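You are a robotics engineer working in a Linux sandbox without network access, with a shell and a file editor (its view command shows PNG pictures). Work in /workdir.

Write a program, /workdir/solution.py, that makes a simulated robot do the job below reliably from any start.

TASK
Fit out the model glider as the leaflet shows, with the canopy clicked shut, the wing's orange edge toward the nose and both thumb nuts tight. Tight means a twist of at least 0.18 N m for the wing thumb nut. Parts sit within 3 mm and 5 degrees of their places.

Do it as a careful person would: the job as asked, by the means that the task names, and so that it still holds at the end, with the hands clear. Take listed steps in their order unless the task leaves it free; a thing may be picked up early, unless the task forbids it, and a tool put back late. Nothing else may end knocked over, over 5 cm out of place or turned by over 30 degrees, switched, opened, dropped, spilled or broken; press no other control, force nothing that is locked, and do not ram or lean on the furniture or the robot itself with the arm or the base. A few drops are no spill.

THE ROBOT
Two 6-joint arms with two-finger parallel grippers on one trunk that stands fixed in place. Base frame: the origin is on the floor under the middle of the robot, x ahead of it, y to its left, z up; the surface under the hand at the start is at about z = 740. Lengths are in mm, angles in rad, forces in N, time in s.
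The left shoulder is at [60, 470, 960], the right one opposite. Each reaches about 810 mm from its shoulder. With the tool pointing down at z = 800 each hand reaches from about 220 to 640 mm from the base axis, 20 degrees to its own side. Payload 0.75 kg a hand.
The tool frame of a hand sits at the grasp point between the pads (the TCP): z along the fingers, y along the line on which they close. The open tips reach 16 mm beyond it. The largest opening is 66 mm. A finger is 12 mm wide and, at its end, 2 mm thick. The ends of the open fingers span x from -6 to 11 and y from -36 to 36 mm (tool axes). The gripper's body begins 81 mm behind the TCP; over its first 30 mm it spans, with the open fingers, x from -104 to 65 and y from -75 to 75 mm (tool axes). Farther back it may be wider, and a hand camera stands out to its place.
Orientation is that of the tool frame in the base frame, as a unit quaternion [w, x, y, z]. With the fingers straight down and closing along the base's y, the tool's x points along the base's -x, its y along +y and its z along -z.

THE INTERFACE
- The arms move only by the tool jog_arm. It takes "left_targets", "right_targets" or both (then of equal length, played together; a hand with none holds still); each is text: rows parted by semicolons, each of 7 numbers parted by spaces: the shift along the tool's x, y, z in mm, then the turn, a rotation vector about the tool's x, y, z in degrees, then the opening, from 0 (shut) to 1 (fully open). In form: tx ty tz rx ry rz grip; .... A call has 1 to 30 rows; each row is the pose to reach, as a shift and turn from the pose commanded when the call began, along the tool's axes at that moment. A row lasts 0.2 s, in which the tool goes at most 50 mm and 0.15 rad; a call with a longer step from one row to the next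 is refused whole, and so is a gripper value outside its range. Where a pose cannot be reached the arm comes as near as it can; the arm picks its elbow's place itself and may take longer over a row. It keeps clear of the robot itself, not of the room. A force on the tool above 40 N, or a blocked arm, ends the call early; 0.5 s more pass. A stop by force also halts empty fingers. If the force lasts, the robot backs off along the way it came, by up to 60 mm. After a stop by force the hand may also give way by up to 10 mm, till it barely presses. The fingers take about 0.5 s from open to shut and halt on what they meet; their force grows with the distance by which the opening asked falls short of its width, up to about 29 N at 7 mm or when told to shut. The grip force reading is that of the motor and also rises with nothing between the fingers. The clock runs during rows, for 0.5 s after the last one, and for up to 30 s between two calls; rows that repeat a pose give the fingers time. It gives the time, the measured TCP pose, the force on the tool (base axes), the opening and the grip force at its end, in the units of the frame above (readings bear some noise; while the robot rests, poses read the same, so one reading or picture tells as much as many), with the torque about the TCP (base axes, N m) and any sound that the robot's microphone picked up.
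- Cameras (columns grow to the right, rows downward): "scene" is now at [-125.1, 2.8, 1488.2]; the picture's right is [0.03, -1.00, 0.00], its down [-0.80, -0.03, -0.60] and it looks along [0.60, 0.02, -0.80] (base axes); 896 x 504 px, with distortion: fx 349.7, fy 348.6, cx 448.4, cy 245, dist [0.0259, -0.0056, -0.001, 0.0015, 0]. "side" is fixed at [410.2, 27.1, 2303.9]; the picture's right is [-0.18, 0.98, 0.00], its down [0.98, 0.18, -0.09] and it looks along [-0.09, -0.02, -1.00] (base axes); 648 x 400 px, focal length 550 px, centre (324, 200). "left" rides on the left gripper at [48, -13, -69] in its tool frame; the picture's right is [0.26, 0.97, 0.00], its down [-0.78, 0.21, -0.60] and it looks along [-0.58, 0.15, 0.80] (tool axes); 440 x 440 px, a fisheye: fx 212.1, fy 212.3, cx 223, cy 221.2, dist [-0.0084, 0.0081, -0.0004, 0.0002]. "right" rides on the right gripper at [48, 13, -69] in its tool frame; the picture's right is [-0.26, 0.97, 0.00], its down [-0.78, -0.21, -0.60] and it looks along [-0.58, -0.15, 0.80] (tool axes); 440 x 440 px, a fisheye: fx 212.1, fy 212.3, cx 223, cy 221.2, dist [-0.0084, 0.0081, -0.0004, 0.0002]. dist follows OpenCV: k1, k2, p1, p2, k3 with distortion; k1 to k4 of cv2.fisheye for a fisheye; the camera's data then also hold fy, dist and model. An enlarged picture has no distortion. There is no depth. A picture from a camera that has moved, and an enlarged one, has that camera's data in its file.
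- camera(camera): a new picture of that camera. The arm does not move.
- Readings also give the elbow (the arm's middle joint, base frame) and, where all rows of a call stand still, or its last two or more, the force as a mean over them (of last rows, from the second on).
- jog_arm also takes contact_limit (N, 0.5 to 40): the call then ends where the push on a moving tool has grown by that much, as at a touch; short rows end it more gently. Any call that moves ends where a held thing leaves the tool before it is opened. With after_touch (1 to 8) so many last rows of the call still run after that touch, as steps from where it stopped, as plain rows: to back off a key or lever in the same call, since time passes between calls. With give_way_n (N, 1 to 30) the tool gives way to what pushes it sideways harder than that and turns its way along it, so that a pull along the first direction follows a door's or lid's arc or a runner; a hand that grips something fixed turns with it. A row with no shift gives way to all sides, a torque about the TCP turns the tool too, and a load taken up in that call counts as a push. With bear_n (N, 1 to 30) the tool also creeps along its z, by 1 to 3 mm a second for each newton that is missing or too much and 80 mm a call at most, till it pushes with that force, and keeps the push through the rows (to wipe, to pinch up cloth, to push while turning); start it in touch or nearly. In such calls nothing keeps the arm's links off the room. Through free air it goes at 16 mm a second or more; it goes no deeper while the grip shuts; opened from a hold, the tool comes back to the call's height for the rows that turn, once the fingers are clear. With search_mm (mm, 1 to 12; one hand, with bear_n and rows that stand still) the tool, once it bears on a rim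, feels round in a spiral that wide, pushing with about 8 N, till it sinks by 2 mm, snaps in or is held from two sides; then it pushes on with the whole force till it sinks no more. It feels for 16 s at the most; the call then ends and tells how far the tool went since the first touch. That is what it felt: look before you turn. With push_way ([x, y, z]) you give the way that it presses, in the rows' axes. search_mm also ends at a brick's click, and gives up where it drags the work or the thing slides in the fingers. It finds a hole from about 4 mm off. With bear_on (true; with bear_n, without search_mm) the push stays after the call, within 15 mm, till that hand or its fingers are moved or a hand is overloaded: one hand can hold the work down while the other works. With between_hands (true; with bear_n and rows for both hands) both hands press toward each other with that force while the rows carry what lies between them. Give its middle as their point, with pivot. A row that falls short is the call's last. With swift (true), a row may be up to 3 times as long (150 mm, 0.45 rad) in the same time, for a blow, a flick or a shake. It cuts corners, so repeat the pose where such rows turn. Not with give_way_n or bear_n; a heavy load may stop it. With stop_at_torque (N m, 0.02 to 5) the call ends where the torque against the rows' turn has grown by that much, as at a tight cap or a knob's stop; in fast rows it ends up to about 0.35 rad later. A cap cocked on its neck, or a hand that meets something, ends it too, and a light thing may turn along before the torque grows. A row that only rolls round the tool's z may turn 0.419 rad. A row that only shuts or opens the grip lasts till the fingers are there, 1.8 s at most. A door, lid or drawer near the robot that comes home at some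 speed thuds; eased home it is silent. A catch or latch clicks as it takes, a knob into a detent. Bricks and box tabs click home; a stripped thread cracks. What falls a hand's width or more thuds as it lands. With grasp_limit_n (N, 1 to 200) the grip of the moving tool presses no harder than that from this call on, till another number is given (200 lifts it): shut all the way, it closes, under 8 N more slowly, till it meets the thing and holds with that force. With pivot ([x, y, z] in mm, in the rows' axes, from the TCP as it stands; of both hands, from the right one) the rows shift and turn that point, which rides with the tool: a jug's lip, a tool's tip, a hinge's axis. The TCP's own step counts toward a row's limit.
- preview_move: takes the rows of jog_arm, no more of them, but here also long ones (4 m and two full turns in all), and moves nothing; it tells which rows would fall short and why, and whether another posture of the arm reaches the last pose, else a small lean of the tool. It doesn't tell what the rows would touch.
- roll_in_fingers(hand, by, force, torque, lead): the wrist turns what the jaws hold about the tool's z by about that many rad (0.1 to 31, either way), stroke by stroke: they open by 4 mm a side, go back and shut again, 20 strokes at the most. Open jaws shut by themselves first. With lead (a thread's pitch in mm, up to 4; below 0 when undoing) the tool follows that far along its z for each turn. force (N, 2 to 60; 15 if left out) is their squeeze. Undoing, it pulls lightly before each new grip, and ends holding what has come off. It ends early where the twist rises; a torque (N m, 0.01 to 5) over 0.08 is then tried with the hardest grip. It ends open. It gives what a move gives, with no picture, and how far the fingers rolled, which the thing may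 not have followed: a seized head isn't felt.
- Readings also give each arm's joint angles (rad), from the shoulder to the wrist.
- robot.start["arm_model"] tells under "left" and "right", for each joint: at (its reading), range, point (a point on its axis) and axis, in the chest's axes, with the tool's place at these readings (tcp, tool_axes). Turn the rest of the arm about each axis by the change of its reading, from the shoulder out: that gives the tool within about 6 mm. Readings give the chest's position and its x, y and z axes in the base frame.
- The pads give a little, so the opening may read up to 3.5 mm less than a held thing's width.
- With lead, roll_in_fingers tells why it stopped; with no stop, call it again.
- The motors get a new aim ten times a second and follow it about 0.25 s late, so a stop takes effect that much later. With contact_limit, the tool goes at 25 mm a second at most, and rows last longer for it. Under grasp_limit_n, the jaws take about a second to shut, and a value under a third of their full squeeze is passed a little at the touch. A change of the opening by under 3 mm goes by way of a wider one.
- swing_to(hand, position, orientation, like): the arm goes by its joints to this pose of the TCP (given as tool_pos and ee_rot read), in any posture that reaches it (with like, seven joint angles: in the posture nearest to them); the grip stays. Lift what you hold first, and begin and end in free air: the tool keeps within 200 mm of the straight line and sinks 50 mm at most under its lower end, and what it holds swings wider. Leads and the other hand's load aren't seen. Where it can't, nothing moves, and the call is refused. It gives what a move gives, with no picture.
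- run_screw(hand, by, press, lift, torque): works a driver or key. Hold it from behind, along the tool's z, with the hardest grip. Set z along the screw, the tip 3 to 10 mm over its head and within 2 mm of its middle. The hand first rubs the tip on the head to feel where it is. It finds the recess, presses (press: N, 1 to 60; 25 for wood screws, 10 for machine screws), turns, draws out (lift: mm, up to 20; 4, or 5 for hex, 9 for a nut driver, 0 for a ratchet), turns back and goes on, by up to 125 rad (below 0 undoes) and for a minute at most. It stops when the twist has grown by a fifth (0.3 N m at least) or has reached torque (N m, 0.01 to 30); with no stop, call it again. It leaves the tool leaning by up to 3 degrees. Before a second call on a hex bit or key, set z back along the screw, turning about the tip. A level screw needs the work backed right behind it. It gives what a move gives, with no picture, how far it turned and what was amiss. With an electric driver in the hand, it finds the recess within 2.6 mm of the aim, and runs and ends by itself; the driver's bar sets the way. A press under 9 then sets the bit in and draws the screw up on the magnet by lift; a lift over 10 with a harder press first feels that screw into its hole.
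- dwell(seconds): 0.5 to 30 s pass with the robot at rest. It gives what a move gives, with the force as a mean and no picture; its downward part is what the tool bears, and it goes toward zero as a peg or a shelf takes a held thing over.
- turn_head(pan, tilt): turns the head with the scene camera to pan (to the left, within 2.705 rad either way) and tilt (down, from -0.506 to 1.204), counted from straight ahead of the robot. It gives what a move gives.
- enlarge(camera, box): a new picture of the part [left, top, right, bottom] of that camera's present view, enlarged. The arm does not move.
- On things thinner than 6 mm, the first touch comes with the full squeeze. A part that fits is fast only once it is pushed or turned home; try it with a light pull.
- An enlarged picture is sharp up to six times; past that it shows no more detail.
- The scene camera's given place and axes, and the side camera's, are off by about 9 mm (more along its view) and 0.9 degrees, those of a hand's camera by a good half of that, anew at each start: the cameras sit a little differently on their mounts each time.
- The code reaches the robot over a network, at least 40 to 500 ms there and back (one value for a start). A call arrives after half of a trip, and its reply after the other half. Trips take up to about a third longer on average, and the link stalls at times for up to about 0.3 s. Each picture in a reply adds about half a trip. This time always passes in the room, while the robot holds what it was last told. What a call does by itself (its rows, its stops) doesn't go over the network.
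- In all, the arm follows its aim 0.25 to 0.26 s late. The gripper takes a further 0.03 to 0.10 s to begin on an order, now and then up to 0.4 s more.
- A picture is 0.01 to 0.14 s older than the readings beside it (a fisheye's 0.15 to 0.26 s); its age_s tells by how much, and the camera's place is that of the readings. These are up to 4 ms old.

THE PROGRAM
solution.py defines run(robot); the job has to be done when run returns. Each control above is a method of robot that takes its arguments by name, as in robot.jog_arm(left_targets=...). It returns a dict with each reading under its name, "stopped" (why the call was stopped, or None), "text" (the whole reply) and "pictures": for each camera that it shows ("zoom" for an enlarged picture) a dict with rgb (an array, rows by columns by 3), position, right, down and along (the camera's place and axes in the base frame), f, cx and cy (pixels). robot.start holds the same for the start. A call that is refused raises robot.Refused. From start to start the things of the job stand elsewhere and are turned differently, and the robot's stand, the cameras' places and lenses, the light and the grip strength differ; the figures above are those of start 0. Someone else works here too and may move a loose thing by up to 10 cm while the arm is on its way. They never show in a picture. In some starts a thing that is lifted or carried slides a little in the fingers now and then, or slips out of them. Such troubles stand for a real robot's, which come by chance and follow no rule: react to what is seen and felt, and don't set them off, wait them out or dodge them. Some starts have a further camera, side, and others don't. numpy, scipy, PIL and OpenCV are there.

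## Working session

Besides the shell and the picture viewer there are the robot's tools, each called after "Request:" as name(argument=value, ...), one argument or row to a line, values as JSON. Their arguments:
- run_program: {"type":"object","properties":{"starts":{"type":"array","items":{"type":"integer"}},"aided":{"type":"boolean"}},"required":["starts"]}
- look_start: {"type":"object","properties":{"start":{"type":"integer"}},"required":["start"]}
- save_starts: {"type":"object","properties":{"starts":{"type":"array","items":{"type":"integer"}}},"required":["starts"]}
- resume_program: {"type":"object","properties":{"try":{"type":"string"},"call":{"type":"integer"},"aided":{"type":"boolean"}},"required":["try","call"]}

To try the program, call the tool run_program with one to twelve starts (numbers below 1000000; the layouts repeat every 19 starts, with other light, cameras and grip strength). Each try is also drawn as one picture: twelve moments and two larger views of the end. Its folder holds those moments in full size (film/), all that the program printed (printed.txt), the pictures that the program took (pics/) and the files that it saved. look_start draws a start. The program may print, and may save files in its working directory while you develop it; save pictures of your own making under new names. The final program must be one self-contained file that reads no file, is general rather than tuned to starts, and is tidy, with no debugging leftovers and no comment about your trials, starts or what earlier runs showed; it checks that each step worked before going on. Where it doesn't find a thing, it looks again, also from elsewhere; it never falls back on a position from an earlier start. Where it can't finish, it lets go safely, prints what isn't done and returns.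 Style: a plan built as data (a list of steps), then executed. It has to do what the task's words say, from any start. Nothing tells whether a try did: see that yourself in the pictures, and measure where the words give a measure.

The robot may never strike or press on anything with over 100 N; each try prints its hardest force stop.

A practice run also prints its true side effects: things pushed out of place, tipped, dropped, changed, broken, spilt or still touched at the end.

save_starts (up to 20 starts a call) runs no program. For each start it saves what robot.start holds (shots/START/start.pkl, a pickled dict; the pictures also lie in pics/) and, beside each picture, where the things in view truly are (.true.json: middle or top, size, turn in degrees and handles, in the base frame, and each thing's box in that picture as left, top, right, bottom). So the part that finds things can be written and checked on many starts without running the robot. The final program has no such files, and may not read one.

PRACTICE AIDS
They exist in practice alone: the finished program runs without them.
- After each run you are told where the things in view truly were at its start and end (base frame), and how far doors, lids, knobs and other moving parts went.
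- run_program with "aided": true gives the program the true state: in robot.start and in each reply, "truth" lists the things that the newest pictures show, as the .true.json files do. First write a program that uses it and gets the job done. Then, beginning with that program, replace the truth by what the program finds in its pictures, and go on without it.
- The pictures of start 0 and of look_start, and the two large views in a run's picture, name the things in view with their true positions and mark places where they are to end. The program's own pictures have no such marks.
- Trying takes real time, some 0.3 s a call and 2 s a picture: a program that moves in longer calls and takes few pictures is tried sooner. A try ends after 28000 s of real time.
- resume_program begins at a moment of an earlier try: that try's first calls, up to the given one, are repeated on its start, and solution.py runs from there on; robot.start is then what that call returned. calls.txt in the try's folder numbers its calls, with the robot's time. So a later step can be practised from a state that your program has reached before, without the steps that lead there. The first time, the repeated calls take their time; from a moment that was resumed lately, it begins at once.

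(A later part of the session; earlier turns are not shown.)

```bash
cd /workdir; cat src/j_skills.py src/k_nuts.py src/l_plan.py; cat dev/harness.py dev/build.py dev/ld.py dev/lg.sh
```

```text
# ---------------------------------------------------------------- picking up and setting down

def check_hold(hand):
    """Notes it if the part has left the fingers."""
    if hand.holding and hand.gap < max(2.0, 0.5 * hand.held_gap):
        part, hand.holding = hand.holding, None
        part.lose(hand.pose()[:3, 3])
        raise Trouble(f"the {part.name} slipped out of the fingers")


def way_up(T):
    """The steepest direction in which fingers at a pose can leave a thing without brushing it."""
    return unit(Z - T[2, 1] * T[:3, 1])


def pick_up(world, part, route):
    """Takes a part into the hand. Tells whether it did; if not, the part is to be planned for anew."""
    hand, planned, width = route.hand, part.T, route.grasp.width
    make_way_for(world, hand)
    travel(world, hand, shift(HOVER * way_up(route.pick)) @ route.pick, opening=FULL_GAP, rest=1)
    if not confirm(world, hand, part) or part.kind.differ(part.T, planned, 12, 7):
        return False
    part.T = part.kind.nearest(part.T, planned)
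    target = part.T @ inverse(planned) @ route.pick
    opening, up = widest_opening(world.relief(part), target, width), way_up(target)
    above = min(np.ptp(apply(part.T, part.shape.corners)[:, 2]) + 4, 28)
    if hand.go(shift(above * up) @ target, step=12, opening=opening, rest=1):
        raise Trouble(f"something is in the way above the {part.name}")
    hand.settle(shift(above * up) @ target, up, 1.8, 2)
    if hand.go(shift(1.5 * up) @ target, step=7, rest=1):
        raise Trouble(f"something is in the way beside the {part.name}")
    world.look(hand)
    hand.settle(target, unit(target[:3, 1]), 1.0, 3)
    hand.grip(0)
    if not width - 5 < hand.gap < width + 3:
        hand.grip(opening)
        hand.go(shift(HOVER * up) @ hand.pose(), step=12)
        return False
    T, on_peg = hand.pose(), part.name == "nose" and apply(part.T, part.shape.corners)[:, 2].min() > 12
    hand.holding, hand.held_gap, part.seat = part, hand.gap, None
    # The fingers push the part to the middle between them.
    hand.hold = inverse(T) @ part.T
    hand.hold[1, 3] -= (inverse(T) @ target)[1, 3]
    if on_peg:
        hand.go(shift(30 * part.T[:3, 2]) @ T, step=5, free=False)
    hand.go(raised(hand.pose(), 30), step=10)
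    check_hold(hand)
    return True


def let_go(world, hand):
    """Opens the fingers and draws them away."""
    opening = widest_opening(world.relief(), hand.pose(), hand.gap + 2)
    part, hand.holding = hand.holding, None
    part.T = hand.pose() @ hand.hold
    hand.grip(opening)
    hand.go(shift(45 * way_up(hand.pose())) @ hand.pose(), step=10)
    hand.grip(FULL_GAP)


def set_down(world, hand, wish=None):
    """Puts the held part down on the board, as wished if that can be done."""
    part, relief = hand.holding, world.relief()
    world.look(hand)
    goal = None if wish is None else plan_place(hand, wish[None], 0, relief)
    if goal is None:
        goal = plan_place(hand, *staging_poses(part.kind, relief), relief)
    if goal is None:
        raise Trouble(f"there is no way to put the {part.name} down")
    travel(world, hand, raised(goal, 25) @ inverse(hand.hold), rest=1)
    check_hold(hand)
    world.look(hand)
    hand.go(raised(goal, 4) @ inverse(hand.hold), step=7, rest=1)
    hand.settle(raised(goal, 2) @ inverse(hand.hold), X, 1.2, 2)
    hand.creep(raised(goal, -1) @ inverse(hand.hold), X, free=False)
    hand.relax()
    let_go(world, hand)
    part.T = goal


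def fetch(world, seat):
    """Gets a part into a hand in such a way that it can go to its seat. Returns the hand."""
    for _ in range(12):
        goals = world.seat_pose(seat, seat.rest)[None]
        hand, staging = next((h for h in world.hands.values() if h.holding), None), None
        if not hand:
            loose = [part for part in world.parts if part.name == seat.name and not part.seat]
            find_parts(world, loose)
            routes = [(route, part) for part in loose for route in [plan_route(world, part, goals)] if route]
            if not routes:
                raise Trouble(f"no hand can bring the {seat.name} to its place")
            route, part = min(routes, key=lambda r: r[0].cost)
            if not pick_up(world, part, route):
                continue
            hand, staging = route.hand, route.staging
        if staging is None and hand.holding.name == seat.name and plan_place(hand, goals, 0, world.relief()) is not None:
            return hand
        set_down(world, hand, staging)
    raise Trouble(f"can't get hold of the {seat.name}")


# ---------------------------------------------------------------- pressing with the fingertips

def press_on(world, points, hands, force, busy=None):
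    """Presses shut fingertips on the best of some points of the glider. Returns the hand.

    Busy is the other hand with the poses that it needs.
    """
    relief, poses = world.relief(), np.vstack([shift(point) @ ATTITUDES for point in points])
    costs = np.array([working_cost(hand, raised(poses, 9), 0, relief) + 0.1 * np.abs(hand.calibration.joints(poses) - hand.joints).max(1)
                      for hand in hands])
    if busy:
        some = np.isfinite(costs[0])
        costs[0, some] += np.maximum(*[crowding(hands[0], raised(poses[some], height), *busy) for height in (0, 45)]) if some.any() else 0
    if not np.isfinite(costs.min()):
        raise Trouble("no hand can reach the place to press on")
    number, attitude = np.unravel_index(costs.argmin(), costs.shape)
    hand, target = hands[number], inverse(world.fuselage.T) @ poses[attitude]
    if not busy:
        make_way_for(world, hand)
    travel(world, hand, raised(world.fuselage.T @ target, 25), relief, opening=0, rest=1)
    world.look(hand)
    hand.go(raised(world.fuselage.T @ target, 4), step=7, rest=1)
    hand.settle(raised(world.fuselage.T @ target, 3), within=2.0, tries=2)
    hand.creep(raised(world.fuselage.T @ target, -3), free=False)
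    for _ in range(7):
        if hand.resistance(-Z) > force or hand.push(-Z, 4):
            break
    world.disturb()
    return hand


def lift_off(hand):
    hand.relax()
    hand.go(raised(hand.pose(), 40), step=10)
    hand.grip(FULL_GAP)


# ---------------------------------------------------------------- fitting

class Mating:
    """A held part on its way into a seat. Its progress is told by how far out of the seat it is."""

    def __init__(self, world, hand, seat):
        self.world, self.hand, self.seat, self.part = world, hand, seat, hand.holding
        goal = world.seat_pose(seat, seat.rest)
        self.alike = inverse(goal) @ plan_place(hand, goal[None], 0, world.relief())

    def way(self):
        return self.world.seat_pose(self.seat)[:3, 2]

    def target(self, out):
        return self.world.seat_pose(self.seat, out) @ self.alike @ inverse(self.hand.hold)

    def offset(self):
        """Where the part is, in the axes of its seat."""
        return (inverse(self.world.seat_pose(self.seat)) @ self.hand.held_pose() @ inverse(self.alike))[:3, 3]

    def out(self):
        return self.offset()[2]

    def inside(self):
        return self.out() < self.seat.depth - 2.5 and np.linalg.norm(self.offset()[:2]) < 2.5

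    def look(self):
        check_hold(self.hand)
        self.world.look(self.hand)

    def check_prospects(self):
        """Makes sure that the glider is in sight and that the part, as it is held now, can go in."""
        if self.world.seen is not None and self.world.seen < 0.22:
            raise Trouble("the glider isn't where it was")
        target = self.target(max(self.seat.rest, self.seat.depth - 5))
        if (joint_room(self.hand.calibration.joints(target)) < -0.06 or self.hand.hold_support < 0.25
                or self.world.relief().clearance(target[None], self.hand.gap)[0] < -1.5):
            raise Trouble(f"the {self.part.name} has slid in the fingers")

    def approach(self):
        travel(self.world, self.hand, raised(self.target(self.seat.depth + 9), 12), rest=1)
        self.look()
        self.check_prospects()

    def line_up(self):
        """Brings the part up to the mouth of its seat, by sight."""
        hand = self.hand
        for _ in range(4):
            hand.go(self.target(self.seat.depth + 6), step=7, rest=1)
            hand.settle(self.target(self.seat.depth + 4), self.way(), 1.5, 1)
            self.look()
            self.check_prospects()
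            if np.linalg.norm(hand.miss(self.target(self.seat.depth + 4), self.way())[0]) < 4.5:
                break
        hand.settle(self.target(self.seat.depth + 2), self.way(), 0.9, 4)

    def feel_for_mouth(self):
        way = self.hand.pose()[:3, :3].T @ -self.way()
        self.hand.command([self.hand.aim], rest=2, bear_n=5, search_mm=4, push_way=way.round(4).tolist())
        self.world.disturb()

    def back_off(self):
        self.hand.go(shift(max(self.seat.depth + 8 - self.out(), 2) * self.way()) @ self.hand.pose(), step=5, rest=1)

    def enter(self):
        """Brings the part through the mouth of its seat: by sight, and by feel if that fails."""
        for _ in range(5):
            self.line_up()
            self.hand.creep(self.target(self.seat.depth - 5), self.way(), free=False)
            self.world.disturb(0.7, 0.4)
            self.look()
            if not self.inside():
                self.feel_for_mouth()
                self.look()
            if self.inside():
                return
            self.back_off()
        raise Trouble(f"the {self.part.name} won't go into its place")

    def push_home(self):
        """Pushes the part on till it is seen to be home, or till it goes no further."""
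        hand, seat, way = self.hand, self.seat, self.way()
        for _ in range(3):
            start = self.out()
            for _ in range(4):
                if self.out() < seat.rest + 1 or hand.resistance(-way) > 18:
                    break
                hand.push(-way, min(self.out() - seat.rest, 10))
            if seat.overrun:
                hand.push(-way, seat.overrun)
            self.world.disturb()
            self.look()
            if self.out() < seat.rest + 1.3 or self.out() > start - 0.7:
                break
        hand.relax()

    def release(self):
        let_go(self.world, self.hand)
        self.part.T, self.part.seat = self.world.seat_pose(self.seat) @ self.alike, self.seat
        self.world.disturb()


def insert(world, hand, seat):
    """Puts the held part into its seat, with the other hand holding the glider down if the seat asks for that."""
    mating, helper = Mating(world, hand, seat), None
    mating.approach()
    try:
        if seat.props:
            needed = np.array([mating.target(0), hand.pose(), raised(mating.target(0), 50)])
            helper = press_on(world, apply(world.fuselage.T, seat.props), [world.other(hand)], 17, (hand, needed))
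        mating.enter()
        mating.push_home()
        mating.release()
    except Trouble:
        if hand.holding:
            mating.back_off()
        raise
    finally:
        if helper:
            lift_off(helper)


def measure_seating(world, hand, part):
    """Looks at a fitted part. Returns how well it is seen, and how far it is out of its seat, beside it and turned."""
    view = world.look(hand)
    home, seat = part.T, part.seat
    close = world.zoom(hand, view, part.middle(), min(part.kind.radius + 18, 90))
    axes, results = world.seat_pose(seat), []
    for out in np.linspace(0, seat.depth, 4):
        part.T = shift(out * axes[:3, 2]) @ home
        support = world.fit_part(part, close, spread((0.5, 0.5, 3), (1.5, 1.5, 1), axes), (16, 6, 3))
        results.append((support, part.T))
    support, measured = max(results, key=lambda r: r[0])
    off, turned = twist_between(home @ shift(part.kind.centre), measured @ shift(part.kind.centre)).reshape(2, 3) @ axes[:3, :3]
    part.T = home
    return Seating(support, off[2], np.linalg.norm(off[:2]), np.linalg.norm(turned[:2] if part.kind.round else turned) / DEG, measured)


Seating = namedtuple("Seating", "support out beside turned T")


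def canopy_is_shut(world):
    return [sound for sound in world.sounds if sound in ("snap", "pop")][-1:] == ["snap"]


def secure(world, hand, part):
    """Checks that a fitted part is home, and presses it home if it isn't."""
    seat = part.seat
    for presses_left in (2, 1, 0):
        seen = measure_seating(world, hand, part)
        in_line = seen.support > 0.3 and seen.beside < 2.5 and seen.turned < 8
        home = seen.out < seat.rest + 1.5 if part.name == "nut" else seen.out < 1.5 and seen.turned < 4
        if in_line and home and (part.name != "canopy" or canopy_is_shut(world)):
            return
        if not in_line or not seat.spot or not presses_left:
            break
        hand = press_on(world, [apply(world.seat_pose(seat, max(seen.out, 0)), seat.spot)], list(world.hands.values()), 20 if part.name == "canopy" else 8)
        lift_off(hand)
    part.T, part.seat = seen.T, None
    if seen.support <= 0.3:
        part.lose(part.middle())
    raise Trouble(f"the {part.name} isn't in its place")


def occupant(world, seat):
    """The part in a seat, if there is one. A part that was lost close by may have dropped into it."""
    for part in world.parts:
        if part.seat is seat:
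            return part
    home = world.seat_pose(seat)
    for part in world.parts:
        if part.name == seat.name and part.T is None and np.linalg.norm(part.last_seen[:2] - home[:2, 3]) < 60:
            hand = aim_camera(world, apply(home, part.kind.centre), 70)
            part.T, part.seat = world.seat_pose(seat), seat
            if measure_seating(world, hand, part).support > SURE:
                return part
            part.lose(part.last_seen)
    return None


def fit_to_seat(world, seat):
    part = occupant(world, seat)
    if part:
        hand = aim_camera(world, part.middle(), 70)
    else:
        hand = fetch(world, seat)
        part = hand.holding
        insert(world, hand, seat)
    secure(world, hand, part)
# ---------------------------------------------------------------- tightening the nuts

STROKE_ANGLES = np.arange(0, 720, 7.5) * DEG
LONGEST_STROKE = 270 * DEG
NUT_WIDTH = 25.5
NUT_OPENING = 44.0


def plan_strokes(world, nut):
    """The hand, and its poses in the seat's frame, for the longest stroke that turns a nut clockwise."""
    relief, axes, options = world.relief(nut), world.seat_pose(nut.seat), []
    for hand, lean in itertools.product(world.hands.values(), np.arange(-42, 43, 6) * DEG):
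        # The nut lies on the wrist's roll axis, which runs beside the middle of the fingertips.
        grips = np.array([shift(0, 0, 10) @ turn(Z, -a) @ turn(Y, np.pi + lean) @ shift(TIP[0, 3], 0, 0) for a in STROKE_ANGLES])
        good = np.isfinite(working_cost(hand, axes @ grips, (NUT_WIDTH, NUT_OPENING), relief))
        good[1:] &= np.abs(np.diff(hand.calibration.joints(axes @ grips), axis=0)).max(1) < 0.5
        for run in np.split(np.arange(len(good)), np.flatnonzero(~good)):
            run = run[good[run]]
            spare = max(len(run) - 1 - round(LONGEST_STROKE / STROKE_ANGLES[1]), 0)
            run = run[spare // 2:len(run) - (spare + 1) // 2]
            if len(run) > 4:
                options.append((np.log(len(run)) - 2.5 * abs(lean) - 0.02 * strain(hand, axes @ grips[run]).mean(), hand, grips[run]))
    if not options:
        raise Trouble("no hand can turn the nut")
    return max(options, key=lambda o: o[0])[1:]
# ---------------------------------------------------------------- the plan

SADDLE = ((0, -5, DECK),)
CANOPY_TOP = ((0, 65, DECK + 32), (0, 95, DECK + 32))
WING_MIDDLE = ((0, -5, DECK + 9),)

BLOCK_SEATS = [Seat(name, shift(0, y, DECK), 8, spot=(0, 0, 24)) for name, y in (("ballast", 132.5), ("battery", 96.5), ("logger", 58.5))]
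CANOPY_SEAT = Seat("canopy", shift(0, 94.5, DECK), 8, overrun=9, spot=(0, 0, 32))
NOSE_SEAT = Seat("nose", shift(0, 172, AXIS) @ turn(X, -90 * DEG), 24, overrun=7, props=SADDLE)
TAILPLANE_SEAT = Seat("tailplane", shift(0, -153, DECK), 20, rest=3, overrun=0, spot=(0, 0, 8), props=CANOPY_TOP)
FIN_SEAT = Seat("fin", shift(0, -153, DECK + 8), 12, overrun=3, props=CANOPY_TOP)
WING_SEAT = Seat("wing", shift(0, -5, DECK), 24, rest=10, overrun=0, spot=(0, 0, 9))
NUT_SEATS = [Seat("nut", shift(x, -5, DECK + 9), 15, rest=5, overrun=1) for x in (30, -30)]
SENSOR_SEATS = [Seat("sensor", shift(x, 3, DECK + 1), 8, props=CANOPY_TOP + WING_MIDDLE) for x in (152, -152)]


def recover(world):
    """Frees the hands after a step went wrong and makes sure of the glider's place."""
    for hand in world.hands.values():
        hand.relax()
        if hand.holding and hand.gap < max(2.0, 0.5 * hand.held_gap):
            hand.holding.lose(hand.pose()[:3, 3])
            hand.holding = None
        if not hand.holding:
            hand.grip(max(hand.opening, min(hand.gap + 12, FULL_GAP)))
        if hand.pose()[2, 3] < 130:
            hand.go(raised(hand.pose(), 35), step=10)
    for hand in world.hands.values():
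        if hand.holding:
            make_way_for(world, hand)
            set_down(world, hand)
    world.disturb(5, 3)
    find_glider(world)
import os, pickle, time, json, glob, sys, traceback
np.set_printoptions(precision=2,suppress=True,linewidth=250)
START=int(os.path.basename(os.getcwd()).split('start')[-1].split('_')[0]) if 'start' in os.path.basename(os.getcwd()) else 0
LOG=None; ROB=None
def log(*a):
    global LOG
    if LOG is None: LOG=open('log.txt','a',buffering=1)
    print('[%d %.0f]'%(ROB.n,ROB.t) if ROB else '',*[round(x,2) if isinstance(x,float) else x for x in a],file=LOG)
class Rec:
    def __init__(s,robot,n=0):
        global ROB
        s.r=robot; s.start=robot.start; s.Refused=robot.Refused; s.n=n; s.t=0; s.calls=[]; ROB=s; s.wall=0
    def __getattr__(s,n):
        f=getattr(s.r,n)
        def g(**k):
            t=time.time(); s.n+=1; r=f(**k); s.wall+=time.time()-t; s.t=r.get('t',s.t); s.calls.append((s.n,n,k,{a:b for a,b in r.items() if a!='pictures'}))
            if r['stopped']: log('STOPPED',n,r['stopped'])
            for line in r['text'].split('\n'):
                if n not in('camera','enlarge') and not line.startswith(('t:','left','right','chest','head','stop')): log('TEXT',line[:400])
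            return r
        return g
    def save(s): pickle.dump(s.calls,open('calls.pkl','wb'))
def draw(view,counted,bodies,scale=1,most=500):
    im=cv2.resize(view.rgb[...,::-1],None,fx=scale,fy=scale,interpolation=cv2.INTER_CUBIC)
    for b in counted:
        e=Edges(view,b,bodies,most)
        if not len(e.uv): continue
        t=e.matches()
        for u,tt in zip(e.uv,t):
            x,y=((u+.5)*scale).astype(int); im[y:y+1+(scale>1),x:x+1+(scale>1)]=(0,255,0) if tt>.3 else (255,0,255)
    return im
def tw(A,B):
    d=twist_between(A,B); return np.r_[d[:3],d[3:]/DEG].round(2)
def _vget(s): d=dict(s.__dict__); d.pop('signal',None); d['rgb']=cv2.imencode('.png',d['rgb'])[1]; return d
def _vset(s,d): s.__dict__.update(d); s.rgb=cv2.imdecode(s.rgb,1); s.signal=cv2.GaussianBlur(s.rgb.astype(np.float32) @ CHANNELS.T, (0, 0), 0.6)
View.__getstate__=_vget; View.__setstate__=_vset
class P(pickle.Pickler):
    def persistent_id(s,o):
        if isinstance(o,Rec): return 'robot'
        if isinstance(o,Kind): return 'kind:'+[k for k,v in KINDS.items() if v is o][0]
        if isinstance(o,Shape):
            for k,v in KINDS.items():
                if v.shape is o: return 'shape:'+k
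            for k in('TABLE','BOARD','FUSELAGE'):
                if globals()[k] is o: return 'g:'+k
        if isinstance(o,type) and globals().get(o.__name__) is o and o.__module__==World.__module__: return 'g:'+o.__name__
class U(pickle.Unpickler):
    def persistent_load(s,i):
        if i=='robot': return ROB
        a,b=i.split(':'); return globals()[b] if a=='g' else KINDS[b] if a=='kind' else KINDS[b].shape
def dump(o,f): P(open(f,'wb')).dump(o)
def undump(f): return U(open(f,'rb')).load()
NAMES={'nose ballast':'ballast','model battery':'battery','flight logger':'logger','canopy':'canopy','wing thumb nut':'nut','wingtip sensor':'sensor'}
def true_things(K): return json.load(open(glob.glob(f'/workdir/shots/{K%19}/pics/*scene.true.json')[0]))['things']
def true_board(K): return np.array([x for x in true_things(K) if 'board' in x['name']][0]['centre'][:2]+[752.])
def true_parts(K):
    th=json.load(open(glob.glob(f'/workdir/shots/{K%19}/pics/*scene.true.json')[0]))['things']; B=[x for x in th if 'board' in x['name']][0]['centre']; out=[]
    for t in th:
        if t['name'] in NAMES:
            p=Part(NAMES[t['name']]); p.T=shift(np.array(t['centre'])-[B[0],B[1],752])@turn(Z,(t['yaw']+(30 if p.name=='sensor' else 90))*DEG)@shift(-p.kind.centre); p.tilt=t['tilt']; out.append(p)
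    return out

import glob,sys
text='\n\n'.join(open(f).read().rstrip('\n')+'\n' for f in sorted(glob.glob('/workdir/src/*.py')))
for f in sys.argv[1:]: text+='\n\n'+open(f).read()
open('/workdir/solution.py','w').write(text)
# offline: src + harness in one namespace
import sys,glob,os
sys.path.insert(0,'/workdir/dev')
for f in sorted(glob.glob('/workdir/src/*.py'))+['/workdir/dev/harness.py']: exec(compile(open(f).read(),f,'exec'))
from mont import mont
def log(*a): print(*[round(x,2) if isinstance(x,float) else x for x in a])
def pic(f):
    d=json.load(open(f[:-4]+'.json')); d['rgb']=cv2.imread(f)[...,::-1].copy(); return d
#!/bin/bash
grep -v -E "TEXT stop" /workdir/runs/$1/log.txt | sed -E 's/ +/ /g; s/\[ /[/g; s/ \]/]/g; s/([0-9]\.[0-9])[0-9]/\1/g; s/-?0\.0/0/g; s/\. / /g; s/\.\]/]/g; s/; the commanded pose is now the measured one/; CMD=M/; s/jog_arm stopped in //; s/ \(the readings are from after the stop\)//'
```

```bash
cd /workdir; cat dev/wrap_old.py; cat dev/e7.py; cat dev/mock.py; cat w/p1.py
```

```text
_look=World.look
def look(world,hand,view=None,**k):
    view=view or world.snap(hand); n=ROB.n if ROB else 0
    os.makedirs('ck',exist_ok=True); dump((world,hand.side,view),'ck/look%04d.pkl'%n)
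    T0=hand.pose(); F0=world.fuselage.T; H0=hand.hold
    view=_look(world,hand,view,**k)
    bodies=[world.table]+world.standing()+[m for m in view.masks[:1]]+([hand.holding] if hand.holding else [])
    log('look',hand.side[0],'d',tw(T0,hand.pose()),'fus',tw(shift(10,0,0),world.fuselage.T)[[0,1,5]],'sup',Edges(view,world.fuselage,bodies).support(),
        *(['hold',tw(hand.pose()@H0,hand.held_pose()),hand.hold_support] if hand.holding else []))
    im=draw(view,[b for b in bodies[1:] if not b.mask],bodies,2); cv2.imwrite('ck/look%04d.jpg'%n,im,[cv2.IMWRITE_JPEG_QUALITY,88])
    return view
World.look=look
def fx(hand): return np.round(hand.force,1)
def wrap_log(owner,name,fmt):
    f=getattr(owner,name) if isinstance(owner,type) else globals()[name]
    def g(*a,**k):
        t=time.process_time(); r=f(*a,**k); m=fmt(r,*a,**k)
        if m is not None: log(name,*m,*(['%.1fs'%(time.process_time()-t)] if time.process_time()-t>3 else []))
        return r
    setattr(owner,name,g) if isinstance(owner,type) else globals().__setitem__(name,g)
def lie(p): return None if p.T is None else (p.middle().round(1),'up',p.T[2,:3].round(2))
def shot(world,part,view,tag):
    if part.T is not None: cv2.imwrite('ck/%s%04d_%s.jpg'%(tag,ROB.n,part.name),draw(view,[part],world.scenery(view,part),2),[cv2.IMWRITE_JPEG_QUALITY,88])
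LASTZOOM=[None]
_zoom=World.zoom
def zoom(world,*a,**k): LASTZOOM[0]=_zoom(world,*a,**k); dump((world,LASTZOOM[0]),'ck/zoom%04d.pkl'%ROB.n); return LASTZOOM[0]
World.zoom=zoom
wrap_log(None,'recognise',lambda r,w,p,v,pl:(shot(w,p,v,'rec'),(p.name,pl[:2].round(),r,lie(p)))[1])
wrap_log(None,'confirm',lambda r,w,h,p:(p.views and shot(w,p,p.views[-1],'con'),(p.name,r,lie(p),p.views and w.support(p,p.views[-1])))[1])
wrap_log(None,'plan_route',lambda r,w,p,g:(p.name,None) if r is None else (p.name,r.cost,r.hand.side,'z',r.pick[:3,2],'w',r.grasp.width,'stage',None if r.staging is None else r.staging[:3,3]))
wrap_log(None,'pick_up',lambda r,w,p,ro:(p.name,r,'gap',ro.hand.gap,fx(ro.hand)))
wrap_log(None,'set_down',lambda r,w,h,*a:(h.side,))
wrap_log(None,'measure_seating',lambda r,w,h,p:(LASTZOOM[0] and shot(w,p,LASTZOOM[0],'seat'),(p.name,r[0],r[1][:3],r[1][3:]/DEG))[1])
wrap_log(World,'find_fingers',lambda r,w,h,v:(r,tw(inverse(TIP)@h.given_mount,h.calibration.mount))) if 0 else None
def ms(m): return (m.offset(),'rot',tw(m.target(m.out()),m.hand.pose())[3:],'F',fx(m.hand))
for n in('look','advance','feel_for_mouth','push_home'): wrap_log(Mating,n,lambda r,m,*a:(r if r is not None else '',*ms(m)))
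wrap_log(Hand,'push',lambda r,h,way,d,**k:(d,h.pose()[:3,3],fx(h)))
wrap_log(Hand,'creep',lambda r,h,T,*a,**k:(h.side[0],tw(T,h.pose()),fx(h)))
wrap_log(Hand,'grip',lambda r,h,o,**k:(o,h.gap,h.pose()[:3,3]))
def report(world):
    for t in true_parts(START):
        ps=[p for p in world.parts if p.name==t.name and p.T is not None]
        p=min(ps,key=lambda p:np.linalg.norm(p.middle()-t.middle())) if ps else None
        log('FOUND',t.name,'tilt',t.tilt,*(('MISSING',) if p is None else (p.middle()-t.middle(),'tilt',round(angle_between(p.T[:3,2],Z)/DEG))))
def S_(name,x,y,z,depth,rest=0,spot=None,R=np.eye(4)): return Seat(name,shift(x,y,z)@R,depth,rest,spot)
SEATS={'ballast':S_('ballast',0,132.5,75,8,0,(0,0,24)),'battery':S_('battery',0,96.5,75,8,0,(0,0,24)),'logger':S_('logger',0,58.5,75,8,0,(0,0,24)),'canopy':S_('canopy',0,94.5,75,8,0,(0,0,32)),
 'nose':S_('nose',0,172,AXIS,24,R=turn(X,-90*DEG)),'tailplane':S_('tailplane',0,-153,75,20,3,(0,0,8)),'fin':S_('fin',0,-153,83,12),'wing':S_('wing',0,-5,75,24,10,(0,0,9)),
 'nut0':S_('nut',-30,-5,84,15,0),'nut1':S_('nut',30,-5,84,15,0),'sensor0':S_('sensor',-152,3,76,8),'sensor1':S_('sensor',152,3,76,8)}
def plain(world,seat):
    hand=fetch(world,seat); m=Mating(world,hand,seat); m.approach(); m.enter(); m.push_home(dict(sensor=2,canopy=9).get(seat.name,4)); m.look(); m.release()
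    s,d=measure_seating(world,hand,m.part)
    if seat.spot and (d[2]>1.2 or seat.name in('wing','canopy')):
        hand=press_home(world,m.part,20 if seat.name=='canopy' else 10); measure_seating(world,hand,m.part)
def nose(world,seat):
    hand=fetch(world,seat); m=Mating(world,hand,seat); m.approach()
    helper=put_fingertips(world,apply(world.fuselage.T,(0,-5,75)),[world.other(hand)],world.relief()); bear_down(helper,22); world.disturb(); m.look()
    m.enter(); m.advance(0,4.0); m.look()
    for k in range(8):
        hand.push(-m.way(),6); log('NOSE',*ms(m),'helper',helper.pose()[:3,3])
        if k%2: world.disturb(); m.look()
        if hand.sounds[-1:]==['snap'] or hand.resistance(-m.way())>24: break
    m.look(); hand.relax(); log('relaxed',*ms(m)); m.release(); measure_seating(world,hand,m.part); lift_off(helper)
def nut(world,seat):
    hand=fetch(world,seat); m=Mating(world,hand,seat)
    q=hand.calibration.joints(m.target(15)); m.alike=m.alike@turn(Z,q[5]*JOINT_SIGNS[hand.side][5]+2.3)
    log('roll at',hand.calibration.joints(m.target(15)),'axis off',(TIP@hand.hold)[:3,3])
    m.approach(); m.line_up(); m.advance(11.5); m.look()
    def st(t): log(t,*ms(m)[:1],'F',fx(hand),'twist',hand.twisting,'roll',hand.roll_angle(),'gap',hand.gap)
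    for k in range(5): hand.roll(1.0,0.3); st('ROLL')
    m.look(); hand.push(Z,7); st('PULL'); hand.push(-Z,7); st('BACK')
    for k in range(5):
        r=hand.call('roll_in_fingers',hand=hand.side,by=10,lead=LEAD.get(START,2),torque=0.25,force=20); st('RIF'); hand.opening=hand.gap
        if r: break
    hand.holding=None; m.part.T=world.seat_pose(seat); m.part.seat=seat; hand.grip(40); hand.go(raised(hand.pose(),40),step=10); hand.grip(66); world.disturb(); measure_seating(world,hand,m.part)
def hover(world):
    for p in world.parts:
        if p.name in HOLDERS: continue
        for h in world.hands.values(): h.c=grasp_costs(h,p.kind,p.T[None],world.relief(p),10)
        h=min(world.hands.values(),key=lambda h:h.c[0].min()); T=h.c[1].reshape(-1,4,4)[h.c[0].argmin()]; log('pick cost',p.name,h.c[0].min())
        if np.isfinite(h.c[0].min()): make_way_for(world,h); travel(world,h,raised(T,HOVER),rest=1); v=world.look(h); dump((world,h.side,v),'ck/hover%04d.pkl'%ROB.n); world.zoom(h,v,p.middle(),np.ptp(p.shape.corners)/2+25)
        for h in world.hands.values(): del h.c
_sv=search_view
def search_view(world,hand,view,wanted):
    if START in ORDER and not FAILS: FAILS.append(1); _sv(world,hand,view,wanted)
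    else: raise RuntimeError('lost')
FAILS=[]; SURE=0.4
def run(robot):
    robot=Rec(robot); t0=time.time()
    try:
        world=World(robot); find_kit(world)
        log('holders',[(p.name,p.holder is None,None if p.T is None else tw(HOLDERS[p.name],p.T)) for p in world.parts if p.name in HOLDERS])
        truth=true_parts(START)
        if START not in ORDER:
            for spot in ((60,-330,0),(-70,-430,0),(90,-430,0),(-70,-230,0),(60,300,0),(-70,400,0)):
                h=aim_camera(world,np.array(spot,float)); v=world.look(h); check_holders(world,v); dump((world,h.side,v),'ck/survey%04d.pkl'%robot.n)
                for t in truth:
                    if v.faces(t.middle(),15)[0] and np.linalg.norm(t.middle()-spot)<(190 if t.name in('sensor','canopy') else 130): world.zoom(h,v,t.middle())
        for t in truth:
            p=[p for p in world.parts if p.name==t.name and p.T is None][0]; p.T=t.T
            if t.tilt>45: p.T=p.kind.resting(-Z if t.tilt>150 else Y if p.name=='sensor' else X,0.4,*t.middle()[:2],floor_under(t.middle()))
        for p in world.parts:
            if p.T is None: p.T=HOLDERS[p.name]
        for name in ORDER.get(START,['hover']):
            log('=====',name); dump((world,name),'ck/step%04d.pkl'%robot.n)
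            if name=='hover': hover(world); continue
            seat=SEATS[name]
            try: dict(nose=nose,nut=nut).get(seat.name,plain)(world,seat)
            except Trouble as e:
                log('TROUBLE',e)
                for h in world.hands.values():
                    h.go(raised(h.pose(),40),step=10) if h.pose()[2,3]<150 else None
                    if h.holding: set_down(world,h)
        for h in world.hands.values(): park(world,h)
    except Exception: log(traceback.format_exc()); print(traceback.format_exc()[-600:])
    finally: robot.save(); log('wall',time.time()-t0,robot.wall,time.process_time())
LEAD={27:1.0}
ORDER={0:['ballast','battery','logger','canopy'],8:['canopy','nose','tailplane','fin'],19:['wing','nut0','nut1'],27:['wing','nut0','sensor0'],3:['nose','wing','nut0']}
# dry run: ideal arm, flat rendered pictures, no contact
import sys,os,pickle; sys.path.insert(0,'/workdir'); K=int(sys.argv[1]); os.makedirs(f'/tmp/mock_start{K}',exist_ok=True); os.chdir(f'/tmp/mock_start{K}'); os.system('rm -rf log.txt ck')
from solution import *
import solution
class Mock:
    class Refused(Exception): pass
    def __init__(s):
        s.start=pickle.load(open(f'/workdir/shots/{K%19}/start.pkl','rb')); s.t=0; s.h={k:Hand(s,k) for k in('left','right')}
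        s.aim={k:h.aim for k,h in s.h.items()}; s.gap=dict(left=66.,right=66.); s.mount={k:inverse(h.read_pose)@View(s.start['pictures'][k]).given for k,h in s.h.items()}
        s.base=shift(-true_board(K)); s.parts=true_parts(K)+[Part(k,T) for k,T in HOLDERS.items()]; s.held={}; s.fus=Body(FUSELAGE,shift(10,0,0))
        for p in s.parts:
            if getattr(p,'tilt',0)>45: p.T=p.kind.resting(-Z if p.tilt>150 else Y if p.name=='sensor' else X,0.4,*p.middle()[:2],floor_under(p.middle()))
    def T(s,k): return forward(k,backward(k,s.aim[k])+SAG)[0]
    def H(s,k): return s.base@s.T(k)@TIP
    def reply(s):
        r=dict(stopped=None,text='t: 0',t=s.t,pictures={})
        for k in s.h: T=s.T(k); r.update({k+'_tool_pos':T[:3,3],k+'_ee_rot':np.roll(Rotation.from_matrix(T[:3,:3]).as_quat(),1),k+'_finger_gap':s.gap[k],k+'_wrist_force':[0,0,0],k+'_wrist_torque':[0,0,0]})
        return r
    def jog_arm(s,**k):
        for h in s.h:
            if h+'_targets' in k:
                rows=np.array([r.split() for r in k[h+'_targets'].split(';')],float); assert len(rows)<=30
                D=[np.eye(4)]+[screw(np.r_[r[:3],r[3:6]*DEG]) for r in rows]
                for a,b in zip(D,D[1:]): d=twist_between(a,b); assert np.linalg.norm(d[:3])<=50 and np.linalg.norm(d[3:5])<=.15 and np.linalg.norm(d[3:])<=.419,d
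                want=rows[-1,6]*66; width=0
                if h in s.held and want>s.gap[h]: del s.held[h]
                if h not in s.held and want<1 and s.gap[h]>5:
                    for p in s.parts+[s.fus]:
                        ys=[y for y in np.arange(-33,33,.5) if p.shape.depth_inside(apply(inverse(p.T)@s.H(h),[(0,y,-1.0)]),0.01)>0]
                        if ys: s.held[h]=([(q,inverse(s.H(h))@q.T) for q in ([p] if p is not s.fus else [p]+[q for q in s.parts if q.middle()[2]>50])],np.ptp(ys)); break
                s.aim[h]=s.aim[h]@D[-1]; s.gap[h]=s.held[h][1] if h in s.held else want; s.t+=.2*len(rows)+.7
                if h in s.held:
                    for q,D in s.held[h][0]: q.T=s.H(h)@D
        return s.reply()
    def render(s,p):
        v=View(p); v.T=s.base@v.given; g=np.mgrid[0:440,0:440][::-1].reshape(2,-1).T
        bodies=[Body(TABLE,np.eye(4)),Body(BOARD,np.eye(4)),s.fus]+s.parts+[Body(finger_pair(s.gap[k],FINGER,*KNUCKLE),s.H(k)) for k in s.h]
        h=cast(v.T[:3,3],v.rays(g),bodies); c=np.where(np.isnan(h.colour),np.where(h.body[:,None]<0,90,120),h.colour)*(0.75+0.25*(h.normal@unit(np.array([-.3,.2,1]))))[:,None]
        p['rgb']=cv2.GaussianBlur(c.reshape(440,440,3).astype(np.float32),(0,0),.8).clip(0,255).astype(np.uint8); return p
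    def pic(s,camera):
        p=dict(s.start['pictures'][camera])
        if camera in s.h: T=s.T(camera)@s.mount[camera]; p.update(position=T[:3,3],right=T[:3,0],down=T[:3,1],along=T[:3,2])
        return p
    def camera(s,camera): p=s.pic(camera); return dict(stopped=None,text='',pictures={camera:s.render(p) if camera in s.h else p})
    def enlarge(s,camera,box):
        p=s.pic(camera)
        if camera in s.h:
            v=View(p); v.T=np.eye(4); r=v.rays(np.array(box).reshape(2,2)); r=r[:,:2]/r[:,2:]; f=440/np.ptp(r,axis=0).max(); c=220-f*r.mean(0)
            p={k:p[k] for k in('rgb','position','right','down','along')}; p.update(f=f,cx=c[0],cy=c[1]); p=s.render(p)
        return dict(stopped=None,text='',pictures={'zoom':p})
    def __getattr__(s,n): return lambda **k:s.reply()
run(Mock())
exec(open('/workdir/dev/ld.py').read())
# route costs in all layouts, from true (level) poses
SEQ=BLOCK_SEATS+[CANOPY_SEAT,NOSE_SEAT,TAILPLANE_SEAT,FIN_SEAT,WING_SEAT]+NUT_SEATS+SENSOR_SEATS
class R: pass
def setup(K):
    r=R(); r.start=pickle.load(open(f'/workdir/shots/{K}/start.pkl','rb')); w=World(r); w.base=shift(-true_board(K))
    for s,h in w.hands.items(): h.calibration=Calibration(s,w.base,inverse(TIP)@h.given_mount)
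    for t in true_parts(K):
        p=[p for p in w.parts if p.name==t.name and p.T is None][0]; p.T=t.T
        if t.tilt>45: p.T=p.kind.resting(-Z if t.tilt>150 else Y if p.name=='sensor' else X,0.4,*t.middle()[:2],0 if (np.abs(t.middle()[:2])<BOARD_HALF).all() else -12)
    for p in w.parts:
        if p.T is None: p.T=HOLDERS[p.name]
    return w
if __name__=='__main__':
  for K in map(int,sys.argv[1:]):
    w=setup(K); out=[]; t0=time.time()
    for seat in SEQ:
        loose=[p for p in w.parts if p.name==seat.name and not p.seat]
        rs=[(plan_route(w,p,w.seat_pose(seat,seat.rest)[None]),p) for p in loose]
        r,p=min(rs,key=lambda r:r[0].cost if r[0] else 1e9)
        out.append('%s:%s'%(seat.name[:3],'NONE%s'%p.middle()[:2].round() if r is None else '%.1f%s%s'%(r.cost,r.hand.side[0],'*'*(r.staging is not None))))
        p.T,p.seat=w.seat_pose(seat),seat
        if seat.name=='nut':
            h,g=plan_strokes(w,p); out[-1]+='(%s %d/%d)'%(h.side[0],(len(g)-1)*7.5,round(angle_between(g[0][:3,2],-Z)/DEG))
    print(K,' '.join(out),'%.0fs'%(time.time()-t0),flush=True)
```

View /workdir/start0/pics/000_scene.png

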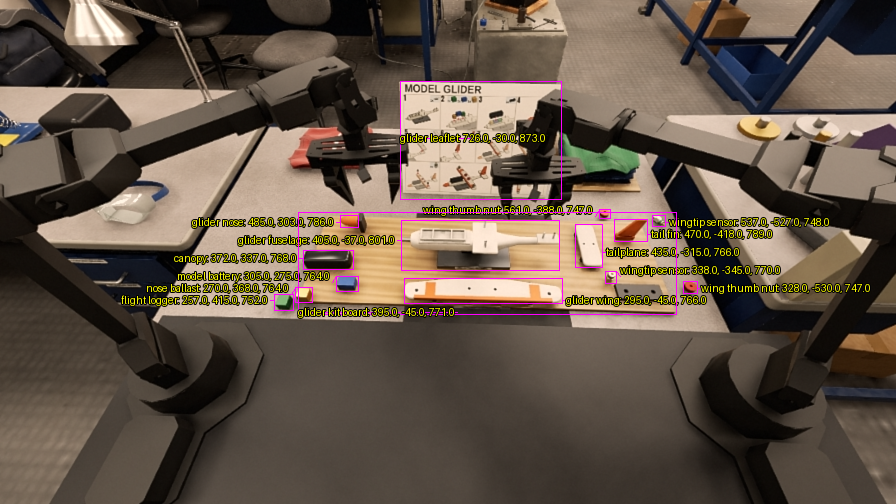

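```bash
cd /workdir; ls runs | tail -30; for k in 011_start19 011_start27 011_start3; do echo == $k; dev/lg.sh $k | grep -A400 "===== nut0" | grep -v -E "creep|^\[.*\] look [lr] d" | cut -c1-260 | head -50; done
```

```text
002_start0
003_start0
004_start0
004_start5
005_start0
005_start5
006_start0
007_start0
008_start15
009_start0
009_start19
009_start27
009_start8
010_start0
010_start8
011_start0
011_start1
011_start12
011_start14
011_start17
011_start19
011_start2
011_start27
011_start3
011_start4
011_start6
011_start8
012_start0
012_start3
012_start8
== 011_start19
[67 106] ===== nut0
[67 106] plan_route nut 4.5 right z [0 -0.2 -0.9] w 25.5 stage [-110 -160 0]
[67 106] plan_route nut 4.4 right z [0.1 -0.1 -0.9] w 25.5 stage [-110 -160 0]
[70 114] confirm nut True (array([165.5, -342.3, -2.4]), 'up', array([0.1, 0, -0.9])) 0.8
[70 114] pick_up nut False gap 66.0 [2 0.7 3.1]
[70 114] plan_route nut 4.5 right z [0 -0.2 -0.9] w 25.5 stage [-110 -160 0]
[70 114] plan_route nut 19.3 right z [0.3 -0.3 -0.8] w 25.5 stage [-107.1 -166.9 12.9]
[73 122] confirm nut True (array([-66.7, -483.9, -2.8]), 'up', array([0 , -0.1, -0.9])) 0.8
[73 122] pick_up nut False gap 66.0 [1.9 -0.7 4.2]
[73 122] plan_route nut 15.6 right z [-0.2 -0.5 -0.8] w 25.5 stage [-55.3 -194.7 12.9]
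[73 122] plan_route nut 19.3 right z [0.3 -0.3 -0.8] w 25.5 stage [-107.1 -166.9 12.9]
[76 128] confirm nut True (array([-67.1, -484.8, -4.5]), 'up', array([-0., -0., 1])) 0.8
[76 128] pick_up nut False gap 66.0 [-6.1 -1 2.7]
[76 128] plan_route nut 4.4 right z [0 -0.2 -0.9] w 25.5 stage [-110 -160 0]
[76 128] plan_route nut 19.3 right z [0.3 -0.3 -0.8] w 25.5 stage [-107.1 -166.9 12.9]
[79 135] confirm nut True (array([-67.1, -484.8, -4.5]), 'up', array([-0., -0., 1])) 0.6
[85 144] grip 0 23.1 [-70.2 -488.2 -6.1]
[86 146] pick_up nut True gap 23.1 [-0.8 0.4 -6.3]
[93 159] grip 34.1 34.1 [-115.0 -164.0 3.9]
[95 162] grip 66.0 66.0 [-116.7 -164.9 48.3]
[95 162] set_down right
[95 162] plan_route nut 0.4 right z [-0 -0 -1] w 25.5 stage None
[95 162] plan_route nut None
[98 168] confirm nut True (array([-111.5, -161.2, 7.5]), 'up', array([-0., 0., 1])) 0.7
[106 180] grip 0 23.1 [-112.2 -160.3 3.9]
[107 182] pick_up nut True gap 23.1 [-1.9 -0.6 -6.3]
[107 182] roll at [0.9 0.6 1.1 0 1.2 -2.2] axis off [2.6 0 19.0]
[110 192] look [3.4 -5.2 30.2] rot [-0.2 0.3 -0.6] F [-5.9 -9.1 -0.2]
[115 200] look [1.0 0.3 22.6] rot [0 -0.2 0.1] F [-7.1 -11 -0.1]
[119 205] look [-1.3 -1.8 15.1] rot [-0.9 0.5 0] F [-3.6 -6.2 0.1]
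[123 210] look [0.8 -1.2 17.4] rot [-1.1 0 -0.1] F [-6.9 -11.4 0]
[127 215] look [0.2 -1.9 15.6] rot [-1.3 0.1 0] F [5.1 6.1 1.8]
[129 220] advance True [0 0.4 13.4] rot [-1.6 -0.2 0] F [-0.2 -0.9 3.6]
[130 220] look [0.7 -1.5 13.6] rot [-1.4 -0.1 -0.1] F [-0.2 -0.9 3.6]
[131 223] ROLL [-1.5 -2.9 13.8] F [-5.7 -9.2 2.4] twist 0 roll -1.2 gap 23.1
[132 225] ROLL [-3.9 -3.3 13.6] F [-2.3 -2.8 3.4] twist 0.1 roll -0.2 gap 23.1
[133 227] ROLL [-6.1 -1.5 13.8] F [-5.8 -9.4 1.5] twist 0 roll 0.7 gap 23.1
[134 229] ROLL [-5.7 2.4 13.3] F [7 9.7 6.1] twist 0.1 roll 1.7 gap 23.1
[135 231] ROLL [-4.5 3.4 13.4] F [-0.7 -2.1 4] twist 0 roll 2.7 gap 23.1
[136 231] look [-3.6 2.3 13.4] rot [-1.0 1.0 74.0] F [-0.7 -2.1 4]
[137 234] push 7 [-26.0 -4.1 103.1] [-3.8 -5.8 -0.6]
[137 234] PULL [-6.7 0.1 13.8] F [-3.8 -5.8 -0.6] twist 0 roll 2.7 gap 23.1
[138 236] push 7 [-23.8 -1.3 102.7] [-1.2 -1.8 4.5]
[138 236] BACK [-4.5 2.9 13.3] F [-1.2 -1.8 4.5] twist 0 roll 2.7 gap 23.1
[139 260] STOPPED roll_in_fingers the grip shut on nothing
[139 260] TEXT fingers rolled: 0
[139 260] TEXT strokes: 0
[139 260] RIF [-8.1 1.0 13.4] F [1.2 1.6 -0.2] twist 0 roll 2.0 gap 0
[140 261] grip 40 40 [-28.3 -2.8 102.8]
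[142 264] grip 66 66.0 [-28.7 -3.9 141.2]
== 011_start27
[67 119] ===== nut0
[67 119] plan_route nut 0.8 right z [0 0 -1] w 25.5 stage None
[67 119] plan_route nut 4.9 right z [0 -0.3 -0.9] w 25.5 stage [-110 -160 0]
[70 128] confirm nut True (array([-99.2, -285.9, 7.4]), 'up', array([0., -0., 1])) 0.6
[76 139] grip 0 23.3 [-100.1 -286.9 5.3]
[77 141] pick_up nut True gap 23.3 [0.1 0.7 -5.5]
[77 141] roll at [0.9 0.8 0.8 0 1.4 -2.3] axis off [2.1 0 20.3]
[79 147] look [-4.0 0.7 24.2] rot [-0.4 -0.4 -0.3] F [-9.1 -13.8 -0.2]
[84 153] look [-2.2 0 19.4] rot [0 1.1 0] F [1.9 3.6 1.6]
[88 159] look [-1.3 -1.2 15.5] rot [-0.6 1.1 0.2] F [0.1 1.4 -0.4]
[92 164] look [-0.5 3.4 18.5] rot [0 0.1 0.2] F [1.6 2.3 1.1]
[96 170] look [-3.9 0.2 16.9] rot [-0.8 0.8 0] F [-4.7 -8 -1]
[97 173] advance False [4.4 3.4 17.5] rot [-0.2 -0.7 0.2] F [-0.3 -0.9 -0.6]
[98 173] look [2.5 4.1 17.0] rot [0 -0.8 0.2] F [-0.3 -0.9 -0.6]
[99 176] ROLL [4.6 1.1 17.7] F [4.9 6.3 0.7] twist 0.1 roll -1.3 gap 23.1
[100 178] ROLL [1.9 0.8 16.0] F [3 3.9 -0.6] twist 0 roll -0.3 gap 23.1
[101 180] ROLL [0.2 3.7 18.4] F [5.9 8.3 1.6] twist 0.1 roll 0.6 gap 23.1
[102 182] ROLL [0.9 6.2 19.0] F [2.5 3.3 0.4] twist 0.1 roll 1.6 gap 23.1
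[103 184] ROLL [2.1 6.0 16.7] F [-1.8 -4.1 -0.7] twist 0.1 roll 2.6 gap 23.1
[104 184] look [0 6.4 14.9] rot [0.5 -1.0 73.7] F [-1.8 -4.1 -0.7]
[105 188] push 7 [-18 2.2 116.8] [-4.1 -6.7 -1.7]
[105 188] PULL [2.0 7.7 22.9] F [-4.1 -6.7 -1.7] twist 0 roll 2.6 gap 23.1
[106 190] push 7 [-17.2 3.2 113.0] [4.6 6.4 1.9]
[106 190] BACK [2.8 8.8 19.0] F [4.6 6.4 1.9] twist 0.1 roll 2.6 gap 23.1
[107 206] STOPPED roll_in_fingers the grip shut on nothing
[107 206] TEXT fingers rolled: 0
[107 206] TEXT strokes: 0
[107 206] RIF [3.2 8.4 11.7] F [-0.7 -0.4 -0.6] twist 0 roll 3.0 gap 0
[108 207] grip 40 40 [-16.2 2.7 104.6]
[110 210] grip 66 66.0 [-15.7 2.2 145.5]
[112 210] measure_seating nut 0 [0.2 -0.1 -0.5] [0.3 0.4 0]
[112 210] ===== sensor0
[112 210] plan_route sensor 0.6 right z [0 0 -1] w 17 stage None
[112 210] plan_route sensor 0.5 right z [0.1 -0 -0.9] w 17 stage None
[115 218] confirm sensor True (array([38.2, -395.9, 18]), 'up', array([0., 0., 1])) 0.5
[122 229] grip 0 15.8 [37.6 -395.0 11.4]
[123 231] pick_up sensor True gap 15.8 [-0.4 0.2 -6.5]
[125 237] look [-5.6 0 27.5] rot [-0.2 0.5 0.5] F [0.2 -0.1 2.9]
[130 244] look [-1.4 -0.8 10.1] rot [0.1 1.2 0.1] F [1.9 5.9 -3]
[134 250] look [0.8 0.8 12.1] rot [0.3 -0.3 0.3] F [5.3 10.9 -1.8]
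[138 255] look [0 -0.2 10.3] rot [0.4 -0.2 0] F [3.5 9.9 -1.8]
[141 261] advance True [0.6 0.2 4.5] rot [1.1 -1.1 0] F [3.5 9 -0.4]
[142 261] look [0.5 -0.4 4.5] rot [1 -1.1 0.2] F [3.5 9 -0.4]
[144 267] advance True [-0.3 -0.7 -0.9] rot [1.2 -1.1 0.3] F [0.5 1 3.3]
[145 269] push 2 [-141.1 4.0 84.3] [0.6 0.8 3.4]
[146 270] push 1.6 [-141.1 3.2 83.4] [-0.7 -3.7 1.7]
[146 270] push_home [-0.2 -1.5 -3.7] rot [0.9 -1.1 0.4] F [-0.7 -3.7 1.7]
[147 270] look [1 -1.9 -3.8] rot [0.8 -1.0 0.6] F [-0.7 -3.7 1.7]
[148 273] grip 26.8 26.8 [-141.2 0.7 82.0]
[150 276] grip 66.0 65.8 [-140.8 2.3 127.5]
== 011_start3
```

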